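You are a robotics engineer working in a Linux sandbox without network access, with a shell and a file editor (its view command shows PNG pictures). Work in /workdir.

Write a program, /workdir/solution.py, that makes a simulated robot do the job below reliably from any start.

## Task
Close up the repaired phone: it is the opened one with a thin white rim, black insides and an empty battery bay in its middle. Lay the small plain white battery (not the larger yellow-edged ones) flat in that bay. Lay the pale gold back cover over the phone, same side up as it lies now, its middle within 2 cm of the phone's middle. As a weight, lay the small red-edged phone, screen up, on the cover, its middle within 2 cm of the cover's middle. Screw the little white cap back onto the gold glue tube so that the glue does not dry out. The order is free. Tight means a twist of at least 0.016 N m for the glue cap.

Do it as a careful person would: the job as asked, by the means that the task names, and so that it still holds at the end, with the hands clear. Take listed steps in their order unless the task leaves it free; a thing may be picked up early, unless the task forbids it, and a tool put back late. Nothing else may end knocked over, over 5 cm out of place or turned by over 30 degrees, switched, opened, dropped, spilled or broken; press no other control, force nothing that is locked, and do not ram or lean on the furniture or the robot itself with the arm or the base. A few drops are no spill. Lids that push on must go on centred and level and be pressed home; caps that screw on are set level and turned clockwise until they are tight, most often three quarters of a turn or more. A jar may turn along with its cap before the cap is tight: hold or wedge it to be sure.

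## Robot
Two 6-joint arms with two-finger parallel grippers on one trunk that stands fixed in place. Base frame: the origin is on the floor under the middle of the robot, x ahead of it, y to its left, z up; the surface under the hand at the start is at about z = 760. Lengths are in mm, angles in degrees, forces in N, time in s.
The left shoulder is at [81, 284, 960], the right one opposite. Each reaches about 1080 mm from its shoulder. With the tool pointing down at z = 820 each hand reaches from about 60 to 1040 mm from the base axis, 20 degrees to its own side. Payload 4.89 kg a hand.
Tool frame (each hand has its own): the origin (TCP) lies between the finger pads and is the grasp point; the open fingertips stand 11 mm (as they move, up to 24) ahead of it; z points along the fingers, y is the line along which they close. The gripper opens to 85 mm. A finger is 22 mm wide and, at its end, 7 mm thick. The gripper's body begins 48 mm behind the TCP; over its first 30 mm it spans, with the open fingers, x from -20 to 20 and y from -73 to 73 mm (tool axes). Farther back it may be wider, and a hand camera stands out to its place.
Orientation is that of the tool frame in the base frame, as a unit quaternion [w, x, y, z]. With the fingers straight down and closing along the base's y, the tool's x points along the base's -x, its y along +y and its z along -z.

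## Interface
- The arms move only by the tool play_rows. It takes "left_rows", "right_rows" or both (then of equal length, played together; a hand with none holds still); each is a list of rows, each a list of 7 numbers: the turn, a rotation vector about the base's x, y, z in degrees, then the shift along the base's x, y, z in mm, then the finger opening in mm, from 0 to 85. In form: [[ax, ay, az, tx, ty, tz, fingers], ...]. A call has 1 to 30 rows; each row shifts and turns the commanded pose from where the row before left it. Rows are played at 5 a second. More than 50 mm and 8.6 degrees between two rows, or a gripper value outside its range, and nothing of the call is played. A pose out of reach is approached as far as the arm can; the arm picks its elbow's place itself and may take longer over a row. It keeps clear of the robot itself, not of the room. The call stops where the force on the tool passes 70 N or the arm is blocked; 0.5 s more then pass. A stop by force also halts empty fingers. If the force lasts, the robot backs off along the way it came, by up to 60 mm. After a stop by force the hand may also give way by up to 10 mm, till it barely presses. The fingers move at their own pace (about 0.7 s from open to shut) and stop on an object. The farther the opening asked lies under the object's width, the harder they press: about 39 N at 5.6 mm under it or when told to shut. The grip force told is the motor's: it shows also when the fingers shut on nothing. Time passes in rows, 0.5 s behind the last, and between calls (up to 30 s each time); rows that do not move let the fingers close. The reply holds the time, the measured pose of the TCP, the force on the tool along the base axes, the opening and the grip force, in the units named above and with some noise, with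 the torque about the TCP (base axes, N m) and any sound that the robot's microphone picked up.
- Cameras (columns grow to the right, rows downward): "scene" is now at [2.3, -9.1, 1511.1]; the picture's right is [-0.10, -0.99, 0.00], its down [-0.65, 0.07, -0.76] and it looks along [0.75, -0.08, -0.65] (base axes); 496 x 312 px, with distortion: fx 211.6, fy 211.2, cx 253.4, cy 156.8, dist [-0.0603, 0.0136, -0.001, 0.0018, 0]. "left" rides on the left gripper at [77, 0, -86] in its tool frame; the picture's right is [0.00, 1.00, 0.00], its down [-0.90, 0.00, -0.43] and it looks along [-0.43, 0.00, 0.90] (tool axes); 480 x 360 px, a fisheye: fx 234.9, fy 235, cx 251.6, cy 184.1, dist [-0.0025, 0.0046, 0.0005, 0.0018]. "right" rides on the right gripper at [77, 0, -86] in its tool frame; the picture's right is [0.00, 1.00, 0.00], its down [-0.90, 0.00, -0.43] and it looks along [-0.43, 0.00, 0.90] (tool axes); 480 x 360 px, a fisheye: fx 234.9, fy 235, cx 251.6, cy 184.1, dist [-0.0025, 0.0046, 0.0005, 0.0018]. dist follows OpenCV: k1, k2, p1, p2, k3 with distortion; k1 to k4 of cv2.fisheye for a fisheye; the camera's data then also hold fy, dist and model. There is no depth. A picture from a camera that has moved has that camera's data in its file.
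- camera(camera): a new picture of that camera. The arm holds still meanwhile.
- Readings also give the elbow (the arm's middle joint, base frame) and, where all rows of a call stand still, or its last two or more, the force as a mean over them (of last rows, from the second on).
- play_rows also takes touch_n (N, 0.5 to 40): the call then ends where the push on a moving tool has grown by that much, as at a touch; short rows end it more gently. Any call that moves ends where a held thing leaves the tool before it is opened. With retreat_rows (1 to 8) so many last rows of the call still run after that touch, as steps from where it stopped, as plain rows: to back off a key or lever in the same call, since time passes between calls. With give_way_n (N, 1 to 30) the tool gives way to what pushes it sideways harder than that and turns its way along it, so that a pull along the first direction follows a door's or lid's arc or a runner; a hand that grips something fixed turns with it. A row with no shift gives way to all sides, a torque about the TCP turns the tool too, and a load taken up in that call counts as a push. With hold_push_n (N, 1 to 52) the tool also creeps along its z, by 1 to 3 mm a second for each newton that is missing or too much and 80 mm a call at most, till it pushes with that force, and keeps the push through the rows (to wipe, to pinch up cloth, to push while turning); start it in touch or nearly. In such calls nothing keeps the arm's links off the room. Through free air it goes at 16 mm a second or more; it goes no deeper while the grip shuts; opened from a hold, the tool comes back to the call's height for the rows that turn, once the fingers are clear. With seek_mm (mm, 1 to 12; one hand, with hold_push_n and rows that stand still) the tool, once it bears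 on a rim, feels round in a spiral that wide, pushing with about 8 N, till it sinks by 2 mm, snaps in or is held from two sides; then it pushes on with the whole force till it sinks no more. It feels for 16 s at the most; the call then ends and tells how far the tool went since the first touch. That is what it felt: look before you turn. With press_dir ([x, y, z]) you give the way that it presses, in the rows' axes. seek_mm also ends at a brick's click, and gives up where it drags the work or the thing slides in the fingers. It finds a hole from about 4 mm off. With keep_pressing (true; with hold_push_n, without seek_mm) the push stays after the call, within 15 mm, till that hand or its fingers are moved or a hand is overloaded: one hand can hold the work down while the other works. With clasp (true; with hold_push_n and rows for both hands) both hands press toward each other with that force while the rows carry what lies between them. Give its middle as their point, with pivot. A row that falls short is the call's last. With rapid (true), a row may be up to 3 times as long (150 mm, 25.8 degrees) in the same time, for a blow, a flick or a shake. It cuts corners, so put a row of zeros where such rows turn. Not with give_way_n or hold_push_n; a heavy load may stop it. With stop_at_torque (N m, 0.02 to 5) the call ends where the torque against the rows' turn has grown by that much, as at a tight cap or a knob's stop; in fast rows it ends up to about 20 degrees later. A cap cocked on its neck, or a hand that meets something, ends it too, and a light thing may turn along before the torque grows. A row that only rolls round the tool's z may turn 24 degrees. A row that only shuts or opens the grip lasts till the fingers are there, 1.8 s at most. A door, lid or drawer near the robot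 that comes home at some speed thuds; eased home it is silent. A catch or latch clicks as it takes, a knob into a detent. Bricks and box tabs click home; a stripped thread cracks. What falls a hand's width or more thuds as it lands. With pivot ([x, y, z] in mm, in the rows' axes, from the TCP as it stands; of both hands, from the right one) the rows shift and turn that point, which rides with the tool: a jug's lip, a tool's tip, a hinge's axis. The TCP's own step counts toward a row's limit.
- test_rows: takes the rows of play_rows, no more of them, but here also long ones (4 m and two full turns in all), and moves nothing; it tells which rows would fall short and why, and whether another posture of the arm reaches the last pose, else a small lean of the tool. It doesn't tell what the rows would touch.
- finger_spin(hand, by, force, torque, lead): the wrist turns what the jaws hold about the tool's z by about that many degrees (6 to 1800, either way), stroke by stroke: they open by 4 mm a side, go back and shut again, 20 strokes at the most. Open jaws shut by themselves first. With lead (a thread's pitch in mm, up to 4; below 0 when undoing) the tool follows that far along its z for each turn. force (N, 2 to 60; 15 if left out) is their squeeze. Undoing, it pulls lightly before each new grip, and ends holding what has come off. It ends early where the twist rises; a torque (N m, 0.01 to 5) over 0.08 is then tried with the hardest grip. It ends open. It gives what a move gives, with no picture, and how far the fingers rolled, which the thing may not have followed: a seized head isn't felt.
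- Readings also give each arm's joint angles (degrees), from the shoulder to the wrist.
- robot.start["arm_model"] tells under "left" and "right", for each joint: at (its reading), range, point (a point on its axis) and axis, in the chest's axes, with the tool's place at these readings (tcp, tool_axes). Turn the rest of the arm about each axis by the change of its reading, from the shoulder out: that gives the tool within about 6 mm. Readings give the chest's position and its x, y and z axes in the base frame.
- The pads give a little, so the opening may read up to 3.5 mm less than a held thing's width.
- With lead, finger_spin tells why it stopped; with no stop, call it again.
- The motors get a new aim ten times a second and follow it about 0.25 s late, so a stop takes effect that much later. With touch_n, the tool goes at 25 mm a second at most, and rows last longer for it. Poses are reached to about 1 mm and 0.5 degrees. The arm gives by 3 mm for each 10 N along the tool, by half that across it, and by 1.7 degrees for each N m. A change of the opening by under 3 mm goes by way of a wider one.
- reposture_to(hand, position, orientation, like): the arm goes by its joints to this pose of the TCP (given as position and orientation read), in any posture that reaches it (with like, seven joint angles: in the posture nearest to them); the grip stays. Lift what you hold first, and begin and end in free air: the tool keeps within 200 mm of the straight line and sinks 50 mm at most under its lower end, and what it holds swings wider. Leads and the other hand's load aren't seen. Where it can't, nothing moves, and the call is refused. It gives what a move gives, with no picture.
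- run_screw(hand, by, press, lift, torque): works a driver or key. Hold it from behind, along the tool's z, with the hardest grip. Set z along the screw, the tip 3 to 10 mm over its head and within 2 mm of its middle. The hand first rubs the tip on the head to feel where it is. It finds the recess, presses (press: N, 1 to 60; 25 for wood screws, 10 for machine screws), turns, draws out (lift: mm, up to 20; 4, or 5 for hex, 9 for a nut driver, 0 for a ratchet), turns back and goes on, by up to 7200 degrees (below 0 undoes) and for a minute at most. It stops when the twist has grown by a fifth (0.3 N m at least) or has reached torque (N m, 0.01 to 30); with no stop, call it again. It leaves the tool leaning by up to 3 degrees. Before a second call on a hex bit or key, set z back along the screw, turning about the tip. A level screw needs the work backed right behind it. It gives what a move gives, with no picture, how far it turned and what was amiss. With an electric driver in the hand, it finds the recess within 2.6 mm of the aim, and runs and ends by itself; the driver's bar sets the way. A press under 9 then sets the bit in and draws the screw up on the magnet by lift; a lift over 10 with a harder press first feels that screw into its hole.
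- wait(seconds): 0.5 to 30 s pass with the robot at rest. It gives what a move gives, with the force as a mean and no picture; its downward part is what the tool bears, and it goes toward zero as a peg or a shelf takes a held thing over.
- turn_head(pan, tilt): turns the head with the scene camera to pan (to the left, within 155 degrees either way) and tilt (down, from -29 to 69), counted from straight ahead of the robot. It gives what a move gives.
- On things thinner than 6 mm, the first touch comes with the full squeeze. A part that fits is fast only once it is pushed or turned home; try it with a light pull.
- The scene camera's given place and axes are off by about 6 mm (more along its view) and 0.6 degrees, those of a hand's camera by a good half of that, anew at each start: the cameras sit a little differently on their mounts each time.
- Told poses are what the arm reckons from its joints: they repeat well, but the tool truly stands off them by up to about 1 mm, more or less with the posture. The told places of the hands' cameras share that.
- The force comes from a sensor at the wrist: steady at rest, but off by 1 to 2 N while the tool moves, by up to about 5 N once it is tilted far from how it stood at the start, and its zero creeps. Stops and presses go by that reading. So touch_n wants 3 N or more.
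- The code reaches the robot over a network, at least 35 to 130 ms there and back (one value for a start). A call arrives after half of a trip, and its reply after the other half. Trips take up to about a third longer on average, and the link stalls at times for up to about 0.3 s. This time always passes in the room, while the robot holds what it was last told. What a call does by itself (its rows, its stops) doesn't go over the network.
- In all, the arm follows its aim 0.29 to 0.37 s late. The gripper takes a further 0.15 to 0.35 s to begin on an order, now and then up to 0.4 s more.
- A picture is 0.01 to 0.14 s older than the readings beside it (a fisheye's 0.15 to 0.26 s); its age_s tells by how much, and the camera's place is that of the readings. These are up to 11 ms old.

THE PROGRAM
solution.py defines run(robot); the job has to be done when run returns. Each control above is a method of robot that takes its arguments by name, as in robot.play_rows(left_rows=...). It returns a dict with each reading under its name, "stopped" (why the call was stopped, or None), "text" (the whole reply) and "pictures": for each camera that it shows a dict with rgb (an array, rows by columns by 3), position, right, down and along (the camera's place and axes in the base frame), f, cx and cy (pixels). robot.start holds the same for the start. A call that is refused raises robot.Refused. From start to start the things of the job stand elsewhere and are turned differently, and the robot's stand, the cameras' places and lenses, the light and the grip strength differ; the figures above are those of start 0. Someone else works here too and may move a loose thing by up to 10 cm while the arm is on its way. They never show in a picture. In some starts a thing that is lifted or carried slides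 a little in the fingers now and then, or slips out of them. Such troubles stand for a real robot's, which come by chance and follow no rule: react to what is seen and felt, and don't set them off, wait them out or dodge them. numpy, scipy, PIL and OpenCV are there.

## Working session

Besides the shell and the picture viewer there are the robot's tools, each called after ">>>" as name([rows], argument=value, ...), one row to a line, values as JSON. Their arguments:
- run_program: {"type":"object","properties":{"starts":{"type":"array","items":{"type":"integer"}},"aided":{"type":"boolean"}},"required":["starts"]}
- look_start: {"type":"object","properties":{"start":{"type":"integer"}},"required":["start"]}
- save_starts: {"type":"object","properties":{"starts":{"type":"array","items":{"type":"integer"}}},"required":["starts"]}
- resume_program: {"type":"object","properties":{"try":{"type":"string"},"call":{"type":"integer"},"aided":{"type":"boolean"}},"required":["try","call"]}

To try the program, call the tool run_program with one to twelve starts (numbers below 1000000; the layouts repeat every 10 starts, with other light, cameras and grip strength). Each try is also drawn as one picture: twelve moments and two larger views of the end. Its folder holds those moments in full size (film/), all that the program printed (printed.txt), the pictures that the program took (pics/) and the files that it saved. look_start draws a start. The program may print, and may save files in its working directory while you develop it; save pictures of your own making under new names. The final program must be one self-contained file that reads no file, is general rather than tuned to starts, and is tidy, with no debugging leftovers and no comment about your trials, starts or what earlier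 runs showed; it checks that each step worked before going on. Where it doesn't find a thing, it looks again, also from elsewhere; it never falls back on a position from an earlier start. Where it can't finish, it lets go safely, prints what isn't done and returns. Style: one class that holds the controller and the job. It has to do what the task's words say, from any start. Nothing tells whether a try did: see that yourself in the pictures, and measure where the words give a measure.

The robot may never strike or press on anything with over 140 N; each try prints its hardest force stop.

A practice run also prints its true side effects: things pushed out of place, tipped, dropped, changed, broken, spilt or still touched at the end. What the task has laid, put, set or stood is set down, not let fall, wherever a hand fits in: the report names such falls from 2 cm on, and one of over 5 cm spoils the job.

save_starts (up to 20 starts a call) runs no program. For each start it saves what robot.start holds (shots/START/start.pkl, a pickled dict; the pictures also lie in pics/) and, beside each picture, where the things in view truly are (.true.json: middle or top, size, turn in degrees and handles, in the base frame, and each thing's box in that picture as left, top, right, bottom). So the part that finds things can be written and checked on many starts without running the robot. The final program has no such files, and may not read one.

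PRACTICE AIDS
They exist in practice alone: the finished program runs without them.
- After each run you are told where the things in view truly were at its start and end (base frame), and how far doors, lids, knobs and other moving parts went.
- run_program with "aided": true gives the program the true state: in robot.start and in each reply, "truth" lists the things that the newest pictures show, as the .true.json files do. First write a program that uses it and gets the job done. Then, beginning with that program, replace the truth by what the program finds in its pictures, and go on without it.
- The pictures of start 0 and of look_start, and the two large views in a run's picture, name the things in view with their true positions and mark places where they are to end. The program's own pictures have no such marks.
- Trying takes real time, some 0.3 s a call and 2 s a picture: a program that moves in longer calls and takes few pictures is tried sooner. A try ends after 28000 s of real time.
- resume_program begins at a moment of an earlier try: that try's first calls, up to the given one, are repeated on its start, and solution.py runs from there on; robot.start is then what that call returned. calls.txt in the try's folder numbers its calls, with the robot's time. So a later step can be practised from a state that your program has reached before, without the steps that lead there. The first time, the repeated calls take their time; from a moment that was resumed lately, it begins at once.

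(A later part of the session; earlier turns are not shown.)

View /workdir/runs/030_start98/film.png

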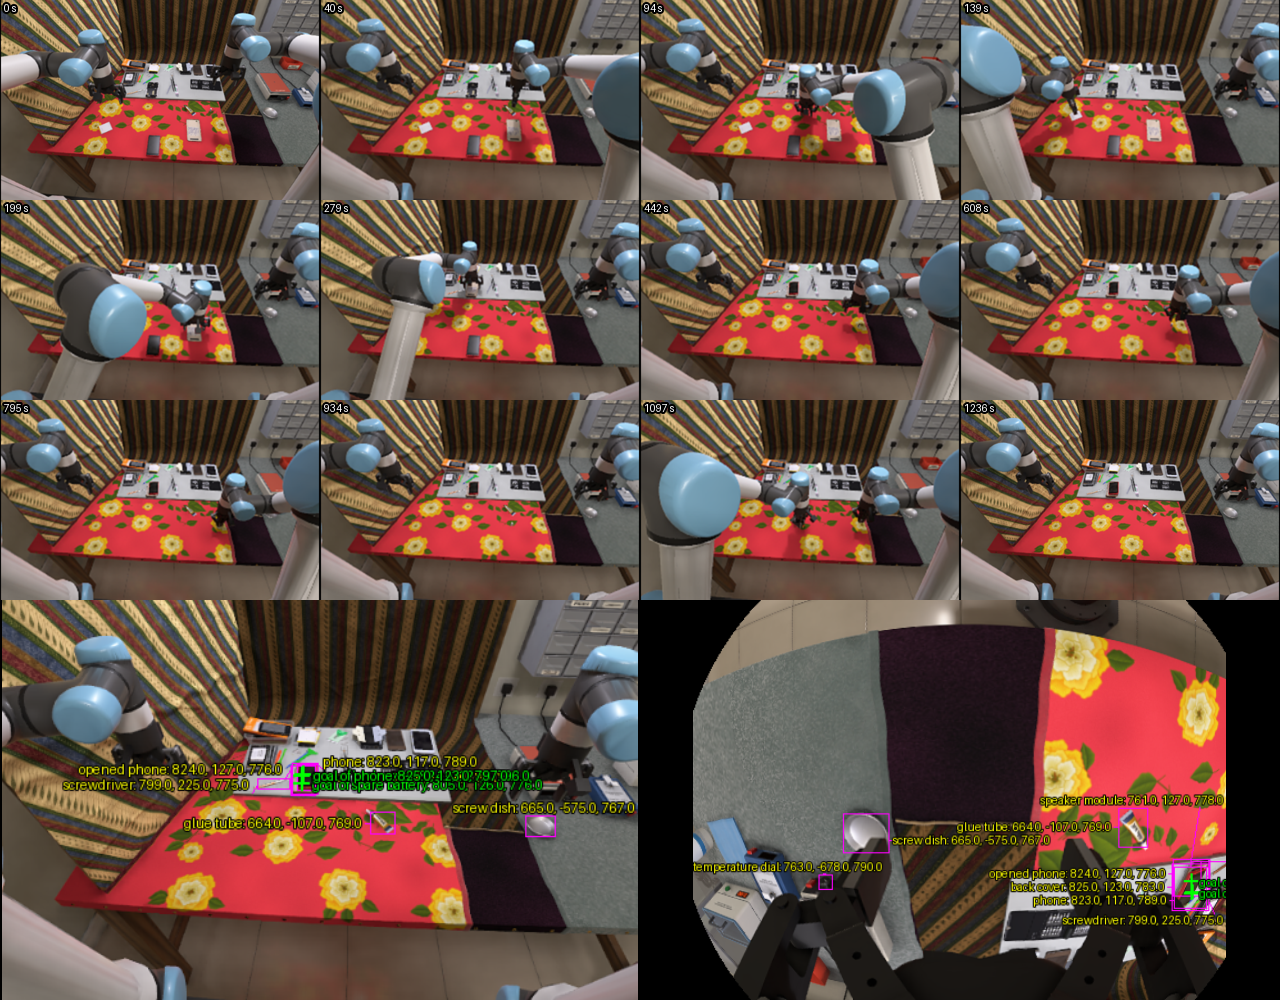

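```bash
cd /workdir; ls; wc -l src/*.py solution.py; cat dev/build.sh
```

```text
dev
pics
runs
shots
solution.py
src
start0
   618 src/p1.py
   960 src/p2.py
  1650 solution.py
  3228 total
#!/bin/bash
# build.sh final | dev [extra.py]
cd /workdir
if [ "$1" = final ]; then cat src/p1.py src/p2.py > solution.py; else cat src/p1.py src/p2.py dev/wrap.py $2 > solution.py; fi
python3 -c "import ast;ast.parse(open('solution.py').read())" && wc -l solution.py
```

```bash
cd /workdir; cat src/p2.py | sed -n 1,420p
```

```text
# ------------------------------------------------------------------------------ arms and grasps

SIDES = {'left': 1, 'right': -1}
OTHER = {'left': 'right', 'right': 'left'}

# spare: the reach that is left; swing and roll: the first and last joints' angles; bulges: the
# places where the forearm, wrist and hand stand out the most.
Arm = namedtuple('Arm', 'spare swing roll bulges')


def yaw_of(tool):
    return heading(tool[:3, 1]) - 90.0


def arm_at(hand, tool):
    """How an arm stands at a tool pose."""
    side, shoulder = SIDES[hand], np.array([60.0, 420.0 * SIDES[hand], 960.0])
    wrist = tool[:3, 3] - 242 * tool[:3, 2] - shoulder
    swing = heading(wrist) + side * np.degrees(np.arcsin(134 / max(134, np.hypot(*wrist[:2]))))
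    ahead, across = pose(yaw=swing)[:3, :2].T
    link = unit(np.cross(tool[:3, 2], across))
    forearm = wrist - 100 * link
    bulges = np.vstack([shoulder + forearm + 127 * side * across, shoulder + wrist,
                        apply(tool, [(50, 0, -86), (0, 15, -60), (0, -15, -60)])])
    spare = 817 - np.hypot(forearm @ ahead, forearm[2])
    return Arm(spare, swing, heading(-link @ tool[:3, :3]), bulges)


def spin_between(hand, start, goal):
    """The change of yaw between two tool poses, the way round that the wrist's range allows."""
    before, after = arm_at(hand, start), arm_at(hand, goal)
    rough = after.swing + after.roll - before.swing - before.roll
    return rough + wrap(yaw_of(goal) - yaw_of(start) - rough)


def poses_between(hand, start, goal, step):
    """The tool poses, one row apart, that lead straight from one pose to another."""
    leans = [Rotation.from_matrix((pose(yaw=-yaw_of(tool)) @ tool)[:3, :3]) for tool in (start, goal)]
    spin, bend = spin_between(hand, start, goal), (leans[1] * leans[0].inv()).as_rotvec(degrees=True)
    shift = goal[:3, 3] - start[:3, 3]
    count = int(max(np.linalg.norm(shift) / step, (abs(spin) + np.linalg.norm(bend)) / 8)) + 1
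    lean = nudge(np.r_[0, 0, 0, leans[0].as_rotvec(degrees=True)])
    return [pose(start[:3, 3] + share * shift, yaw_of(start) + share * spin)
            @ nudge(np.r_[0, 0, 0, share * bend]) @ lean for share in np.linspace(0, 1, count + 1)]


def row_between(start, goal):
    turn = Rotation.from_matrix(goal[:3, :3] @ start[:3, :3].T).as_rotvec(degrees=True)
    return np.r_[turn, goal[:3, 3] - start[:3, 3]]


def raised(frame, height):
    return shifted(frame, UP * max(0.0, height - frame[2, 3]))


def corners(thing, frame):
    return apply(frame, [np.multiply(thing.size, (x, y, z))
                         for x in (-0.5, 0.5) for y in (-0.5, 0.5) for z in (0, 1)])


def filling(thing, frame, margin):
    """A grid of points through a thing that keeps a margin from its sides."""
    shares = np.linspace(-0.5, 0.5, 9)
    size = np.subtract(thing.size, (2 * margin, 2 * margin, 0))
    return apply(frame, np.array(list(product(shares, shares, (0, 1)))) * size)


def top_at(thing, frame, points):
    """The height of a thing's top over or under some points; 0 where they are over 2 mm beside it."""
    back = np.linalg.inv(frame)
    start, down = apply(back, points), 1e-9 - back[:3, 2]
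    bounds = np.add(thing.size, (4, 4, 0)) * np.array([[(-0.5, -0.5, 0)], [(0.5, 0.5, 1)]])
    near, far = np.sort((bounds - start) / down, axis=0)
    depth = near.max(axis=1)
    middle, half, deep = thing.hollow
    inside = (np.abs(start[:, :2] + depth[:, None] * down[:2] - middle) < np.subtract(half, 2)).all(axis=1)
    return np.where(depth < far.min(axis=1), points[:, 2] - depth - deep * inside, 0.0)


def steadied(frame):
    """A pose, made level if its tilt is too slight for the cameras to tell."""
    return levelled(frame) if tilt(frame) < 5 else frame


def finger_sweep(tool, grasp):
    """Points that the fingers' ends pass over while they shut."""
    return apply(tool, [(x, side * y, fingertip(grasp.width)) for x in (-11, 0, 11) for side in (-1, 1)
                        for y in np.linspace(grasp.width / 2, grasp.opening / 2 + 8, 6)])


# tool: the hand's pose in the thing's frame; width: the thing's there; opening and shut: what the
# fingers are told before and after; tips: how high they end over the surface; play: how much higher
# they would still hold; cost: less is better.
Grasp = namedtuple('Grasp', 'tool width opening shut tips play cost')


def pinches(yaws, places, leans, width, gaps, shut, tips, play, cost=0.0):
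    """Grasps from above, at places along a thing. The first place, lean and gap are the best."""
    found = []
    for yaw, place, lean, gap in product(yaws, places, leans, gaps):
        along = place * (-1 if yaw == 180 else 1) - 7 * np.sign(lean)  # a leaning finger grips with a corner
        end = downward((along, 0, tips + 11 * abs(np.sin(np.radians(lean)))), pitch=lean)
        found.append(Grasp(pose(yaw=yaw) @ end @ pose(-UP * fingertip(width)), width, width + gap, shut, tips,
                           play, cost + abs(place - places[0]) / 2 + abs(lean) + (gaps[0] - gap) / 2))
    return found


def grasps(thing, frame):
    """The ways to take hold of a thing that rests at a pose."""
    leans = (0, 15, -15, 25, -25)
    if thing is BATTERY:
        return (pinches((0, 180), (0, -9, 9, -18, 18), leans, 58, (16, 8), 50, 0.3, 2.5)
                + pinches((90, -90), (0, -9, 9, -18, 18), leans, 64, (16, 8), 56, 0.3, 2.5, cost=6))
    if thing is COVER:
        return pinches((0, 180), (0, -12, 12, -24, 24, -40, 40), leans, 73, (12, 7), 65, 0.8, 3.5)
    if thing is RED_PHONE:  # its power key is on one side, 20 mm ahead of the middle
        return pinches((0, 180), (-4, -12, -20, -28), leans, 62, (16, 8), 54, 2.0, 6.5)
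    from_rest = np.linalg.inv(lie_of(thing, frame)[0])
    if thing is TUBE:
        found = pinches((180,), (10,), (0,), 22, (24, 14), 17, 0.5, 8.0)
    elif tilt(frame) < 45:
        found = pinches(range(0, 360, 30), (0,), (0,), 10, (26, 14), 6, 7.0, 8.0)
    else:  # a lying cap is taken aslant, so that it can be stood up with the hand aslant the other way
        found = [grasp for yaws, lean, cost in (((0,), 55, 0), ((0, 180), 0, 60))
                 for grasp in pinches(yaws, (2.5 if lean else -3,), (lean,), 10, (26, 14), 6, 0.5, 4.0, cost)]
    return [grasp._replace(tool=from_rest @ grasp.tool) for grasp in found]


# -------------------------------------------------------------------------------------- the job

class Trouble(Exception):
    """A step did not work. The job goes on from what the cameras show afterwards."""


class Slip(Trouble):
    """Something has slipped out of the fingers."""


Hold = namedtuple('Hold', 'thing inside grasp')  # inside: the thing's pose in the tool frame

THINGS = {thing.name: thing for thing in (OPENED_PHONE, BATTERY, COVER, RED_PHONE, TUBE, CAP)}
SEATS = {BATTERY.name: (OPENED_PHONE, pose((*OPENED_PHONE.hollow[0], 4))),  # on what and where it belongs
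         COVER.name: (OPENED_PHONE, pose((0, 0, 7.5))),
         RED_PHONE.name: (COVER, pose((0, 0, 1)))}
FINGERTIPS = Thing('fingertips', (22, 56, 0), [], None)
NECK = pose((30, 0, 9), pitch=90)  # the closed cap in the tube's frame
MIDDLE = {'left': (620, 220), 'right': (620, -80)}  # of each hand's part of the table
BETWEEN = (590, 0)  # where both hands get at a thing from any side
SWEEP = {'left': ((560, 140), (860, 140), (880, 350), (560, 350)),
         'right': ((560, -220), (800, -220), (780, -40), (560, -40))}
MOUNT = (20, 20, 20, 2, 2, 2)  # how far a camera may be shifted and turned on its mount
MAT = 12.0  # the work mat's thickness
HOVER = 72.0  # the height of an empty hand's way over the table
LIFT = 22.0  # what a carried thing keeps from those under it: it may sag in the fingers
SURE, LIKELY = 0.6, 0.45  # scores at which a thing counts as found at once, and for want of better


class Job:
    """Finds the things with the hand cameras, stacks the phone's parts and caps the glue tube."""

    def __init__(self, robot):
        self.robot = robot
        self.readings = dict(robot.start)
        self.grip = {hand: 85.0 for hand in SIDES}
        self.mount = {hand: np.eye(4) for hand in SIDES}
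        self.held, self.parked = {}, set()
        self.table = 760.0
        self.curtain = self.table_edge = self.mat_edge = None
        self.margin = 72.0  # what the arms' bulges keep from the curtain
        self.closeups, self.aim = [], None  # pictures from close by since the last move, and of which spot
        self.places = {}  # where each thing that is not held was last, by name; later ones may lie on top
        self.known = set()  # names of the things that were seen from close by
        self.fallen = []  # parts of the phone that have slipped and have not been seen since
        self.missed = {}  # tool poses at which a thing could not be grasped, by name
        self.pushed = []  # the sides from which the battery was pushed toward its bay
        self.tube_home = None
        self.battery_in = self.cap_tight = False

    # ----- moving

    def tool(self, hand):
        w, x, y, z = self.readings[hand + '_orientation']
        out = pose(self.readings[hand + '_position'])
        out[:3, :3] = Rotation.from_quat((x, y, z, w)).as_matrix()
        return out

    def held_pose(self, hand):
        return self.tool(hand) @ self.held[hand].inside

    def clearance(self, hand, tool):
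        """How much more room than it needs an arm has to the curtain."""
        if self.curtain is None:
            return np.inf
        return -apply(np.linalg.inv(self.curtain), arm_at(hand, tool).bulges)[:, 0].max() - self.margin

    def reaches(self, hand, *tools):
        arms = [arm_at(hand, tool) for tool in tools]
        return (all(6 < arm.spare < 580 and abs(arm.roll) < 170 for arm in arms)
                and all(arm.bulges[:2, 2].min() > self.table + 80 for arm in arms)
                and all(self.clearance(hand, tool) > 0 for tool in tools))

    def drawn_in(self, hand, tool):
        """A tool pose, drawn toward the middle of the hand's part of the table till the arm has room."""
        way = np.r_[MIDDLE[hand] - tool[:2, 3], 0.0]
        tools = [shifted(tool, share * way) for share in np.linspace(0, 1, 16)]
        return next((tool for tool in tools if self.reaches(hand, tool)), tools[-1])

    def call(self, control, **arguments):
        """Use one of the robot's controls and see that nothing was lost. Gives why it stopped."""
        try:
            self.readings.update(control(**arguments))
        except self.robot.Refused as refusal:
            raise Trouble(f'a move was refused: {refusal}') from None
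        stopped = self.readings['stopped'] or ''
        if 'left the tool' in stopped:
            self.readings.update(self.robot.wait(seconds=1.5))
        lost = [hand for hand in self.held if self.readings[hand + '_gripper_force'] < 1.5]
        for hand in lost:
            frame, thing = self.held_pose(hand), self.held.pop(hand).thing
            self.places[thing.name] = pose((*frame[:2, 3], self.table), heading(frame[:3, 0]))
            if thing.name in SEATS:
                self.fallen.append(thing)
        if lost:
            raise Slip(f'the {thing.name} slipped out of the fingers')
        if 'left the tool' in stopped:
            raise Slip('something slid in the fingers')
        return stopped

    def play(self, hand, steps, **options):
        rows = [[*map(float, step), float(self.grip[hand])] for step in steps]
        self.parked.discard(hand)
        self.closeups = []
        for i in range(0, len(rows), 30):
            stopped = self.call(self.robot.play_rows, **{hand + '_rows': rows[i:i + 30]}, **options)
            if stopped:
                return stopped
        return ''

    def move(self, hand, *goals, step=40.0, within=3.0):
        """Go through free air by way of these tool poses, and come to rest at the last."""
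        def miss(goal):
            error = relative(goal, self.tool(hand))
            turn = np.degrees(Rotation.from_matrix(error[:3, :3]).magnitude())
            return max(np.linalg.norm(error[:3, 3]), turn)

        for rest in (1, 2, 3):
            if max(map(miss, goals)) < within:
                return
            way = [self.tool(hand), *goals]
            way[1:] = [tool for a, b in zip(way, way[1:]) for tool in poses_between(hand, a, b, step)[1:]]
            stopped = self.play(hand, [*map(row_between, way, way[1:])] + [np.zeros(6)] * rest)
            if 'blocked' in stopped and self.clearance(hand, self.tool(hand)) < 20:
                self.margin += 15
            if stopped:
                raise Trouble(f'the {hand} hand was stopped: {stopped}')
            goals = goals[-1:]
        if miss(goals[0]) > 3.0:
            raise Trouble(f'the {hand} hand cannot get to its pose')

    def cross(self, hand, goal, height):
        """Go up to a height, across, and down to the goal, with a bend where the curtain is near."""
        ends = raised(self.tool(hand), height), raised(goal, height)
        lack = -min(self.clearance(hand, tool) for tool in poses_between(hand, *ends, 40))
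        bend = [shifted(tool, -1.5 * lack * self.curtain[:3, 0]) for tool in ends] if lack > 2 else []
        self.move(hand, ends[0], *bend, ends[1], goal)

    def travel(self, hand, goal, height=None):
        """Go to a pose at a safe height, with the other hand out of the way."""
        if OTHER[hand] not in self.held:
            self.park(OTHER[hand])
        self.cross(hand, goal, self.table + HOVER if height is None else height)

    def park(self, hand):
        if hand not in self.parked:
            self.move(hand, raised(self.tool(hand), self.table + HOVER))
            self.grip[hand] = 85.0
            self.cross(hand, self.drawn_in(hand, downward((520, 400 * SIDES[hand], self.table + 260))), 0)
            self.parked.add(hand)

    def fingers(self, hand, opening):
        self.grip[hand] = opening
        self.play(hand, [np.zeros(6)] * 3)

    def lower(self, hand, depth, normal=UP):
        """Go slowly down till the hand touches something. Tells whether it did."""
        count = int(abs(depth) / 1.2) + 1
        return bool(self.play(hand, [(0, 0, 0, *-normal * depth / count)] * count, touch_n=3))

    # ----- what lies where

    def others(self, thing, above=True, below=True):
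        """The things that may lie above or below this one, with their poses."""
        names = list(self.places)
        index = names.index(thing.name) if thing.name in names else len(names)
        return [(THINGS[name], self.places[name]) for name in names[:index] * below + names[index + 1:] * above]

    def covers(self, thing):
        return self.others(thing, below=False)

    def ground(self, points, things):
        """The height of the table, the mat or the highest of some (thing, pose) at each of the points."""
        on_mat = apply(np.linalg.inv(self.mat_edge), points)[:, 0] > 0
        return np.max([self.table + MAT * on_mat] + [top_at(*placed, points) for placed in things], axis=0)

    def support(self, thing, frame):
        """The height at which a thing would lie flat at about this pose."""
        return self.ground(filling(thing, frame, 5), self.others(thing, above=False)).max()

    def lies_on(self, thing, base):
        """Whether one thing lay at least partly on another when they were seen last."""
        return any(upper is thing and top_at(base, self.places[base.name], filling(thing, frame, 2)).any()
                   for upper, frame in self.covers(base))

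    def free_spots(self, thing, near):
        """Poses for a thing at a spot of the cloth where it has room, turned every way."""
        taken = np.vstack([filling(*placed, 0) for placed in self.others(thing)] + [np.zeros(3)])[:, :2]
        need = np.hypot(*thing.size[:2]) / 2 + 55
        best = max(product(self.table_edge[0, 3] + np.arange(110, 291, 30), range(-220, 201, 35)),
                   key=lambda spot: min(need, np.linalg.norm(taken - spot, axis=1).min())
                   - 0.05 * np.linalg.norm(np.subtract(spot, near[:2])))
        return [pose((*best, self.table), yaw) for yaw in range(0, 360, 45)]

    # ----- seeing

    def view(self, hand):
        picture = self.robot.camera(camera=hand)['pictures'][hand]
        view = make_view(picture, self.tool(hand), self.readings[hand + '_opening'])
        return view._replace(eye=view.eye @ self.mount[hand])

    def view_from(self, hand, tool):
        self.travel(hand, self.drawn_in(hand, tool))
        return self.view(hand)

    def view_of(self, hand, spot, distance, yaw, pitch):
        """A picture with a spot in its middle; at a pitch of 25 the camera looks straight down."""
        turn = downward((0, 0, 0), yaw, pitch)
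        return self.view_from(hand, shifted(turn, spot - apply(turn, CAMERA_AT + distance * CAMERA_ALONG)))

    def calibrate(self, hand):
        """Find how a hand's camera truly sits, and the table's height. Gives the pictures that it took."""
        views, spot = [], np.array([*MIDDLE[hand], self.table])
        self.mount[hand] = np.eye(4)
        for turn in (0, 40):
            views += [self.view_of(hand, spot, distance, yaw + turn, pitch) for distance, yaw, pitch in
                      ((260, 80, 0), (260, 0, 0), (260, 0, 25), (260, -80, 0), (200, -40, -10))]
            mount, level, agreed = calibrate(views, spot, self.table, MOUNT + (10,))
            if agreed >= 60:
                self.mount[hand], self.table = mount, level
                return [view._replace(eye=view.eye @ mount) for view in views]
        raise Trouble(f'the {hand} camera could not be calibrated')

    def find_borders(self):
        """Find the work mat, the curtain on the left and the table's near edge: the red cloth ends there.

        Gives the pictures that it took.
        """
        spot, borders, views = np.array([*MIDDLE['left'], self.table]), [None] * 3, []
        for x, height, yaw in ((-120, 300, 0), (-160, 380, 20), (-60, 380, -20), (-120, 240, 0)):
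            views.append(self.view_from('left', downward(spot + (x, 20, height), yaw)))
            borders = [cloth_border(views[-1], spot, 90 * i) if border is None else border
                       for i, border in enumerate(borders)]
            if all(border is not None for border in borders):
                self.mat_edge, self.curtain, self.table_edge = borders
                return views
        raise Trouble("the cloth's borders were not found")

    def feel_table(self, hand):
        """The table's height as the fingertips feel it at a free spot."""
        spot = self.free_spots(FINGERTIPS, MIDDLE[hand])[0][:3, 3]
        self.grip[hand] = 40.0
        self.travel(hand, downward(spot + UP * (fingertip(40) + 24)))
        if not self.lower(hand, 34):
            raise Trouble('the table was not felt')
        return self.tool(hand)[2, 3] - fingertip(40)

    def sweep(self, hand, yaw=0.0):
        """Pictures of this hand's part of the table."""
        return [self.view_from(hand, downward((x, y, self.table + 170), yaw)) for x, y in SWEEP[hand]]

    def levels(self, thing):
        """The heights at which a thing may rest, the likeliest first."""
        if thing is OPENED_PHONE:
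            return self.table + MAT, self.table
        return self.table, self.table + MAT + 5

    def candidates(self, thing, views, lies, levels):
        """Likely poses of a thing in pictures from high up, the best first."""
        ranked, best = [], []
        for lie in lies:
            found = []
            for view, level in product(views, levels):
                centre = on_level(view, view.lens[1] - (0, 40), self.table)
                found += [(score, guess, view) for score, guess in search(view, thing, lie, level, centre, 200, 2)
                          if in_sight(view, corners(thing, guess)).all()]
            for score, guess, view in sorted(found, key=SCORE, reverse=True)[:16]:
                frame, met = fit([view], thing, guess, FLAT)
                colours = [zone_score(v, thing, frame) for v in views if in_sight(v, corners(thing, frame)).all()]
                ranked.append((score * met * np.mean(colours or 0.0), frame))
        for score, frame in sorted(ranked, key=SCORE, reverse=True):
            if score > 0.2 and all(apart(frame, other) > 30 for other in best):
                best.append(frame)
        return best[:3]

    def look_closely(self, spot, turn):
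        """Two pictures of a spot from close by, with the hand turned by about `turn` from now."""
        if self.closeups and not turn and np.linalg.norm(spot - self.aim) < 25:
            return self.closeups
        options, views = [], []
        for hand, yaw, pitch in product(SIDES, range(0, 360, 20), (0, -25)):
            tools = [downward(spot, yaw, pitch) @ pose((x, y, -HOVER)) for x, y in ((-45, 30), (-20, -30))]
            if self.reaches(hand, *tools):
                crosses = SIDES[hand] * (spot[1] + 115) < 0
                spin = abs(spin_between(hand, self.tool(hand), tools[0]))
                options.append((abs(spin - turn) + 400 * crosses + 10 * abs(pitch), hand, tools))
        if options:
            _, hand, tools = min(options, key=SCORE)
            self.travel(hand, tools[0])
            self.grip[hand] = 85.0
```

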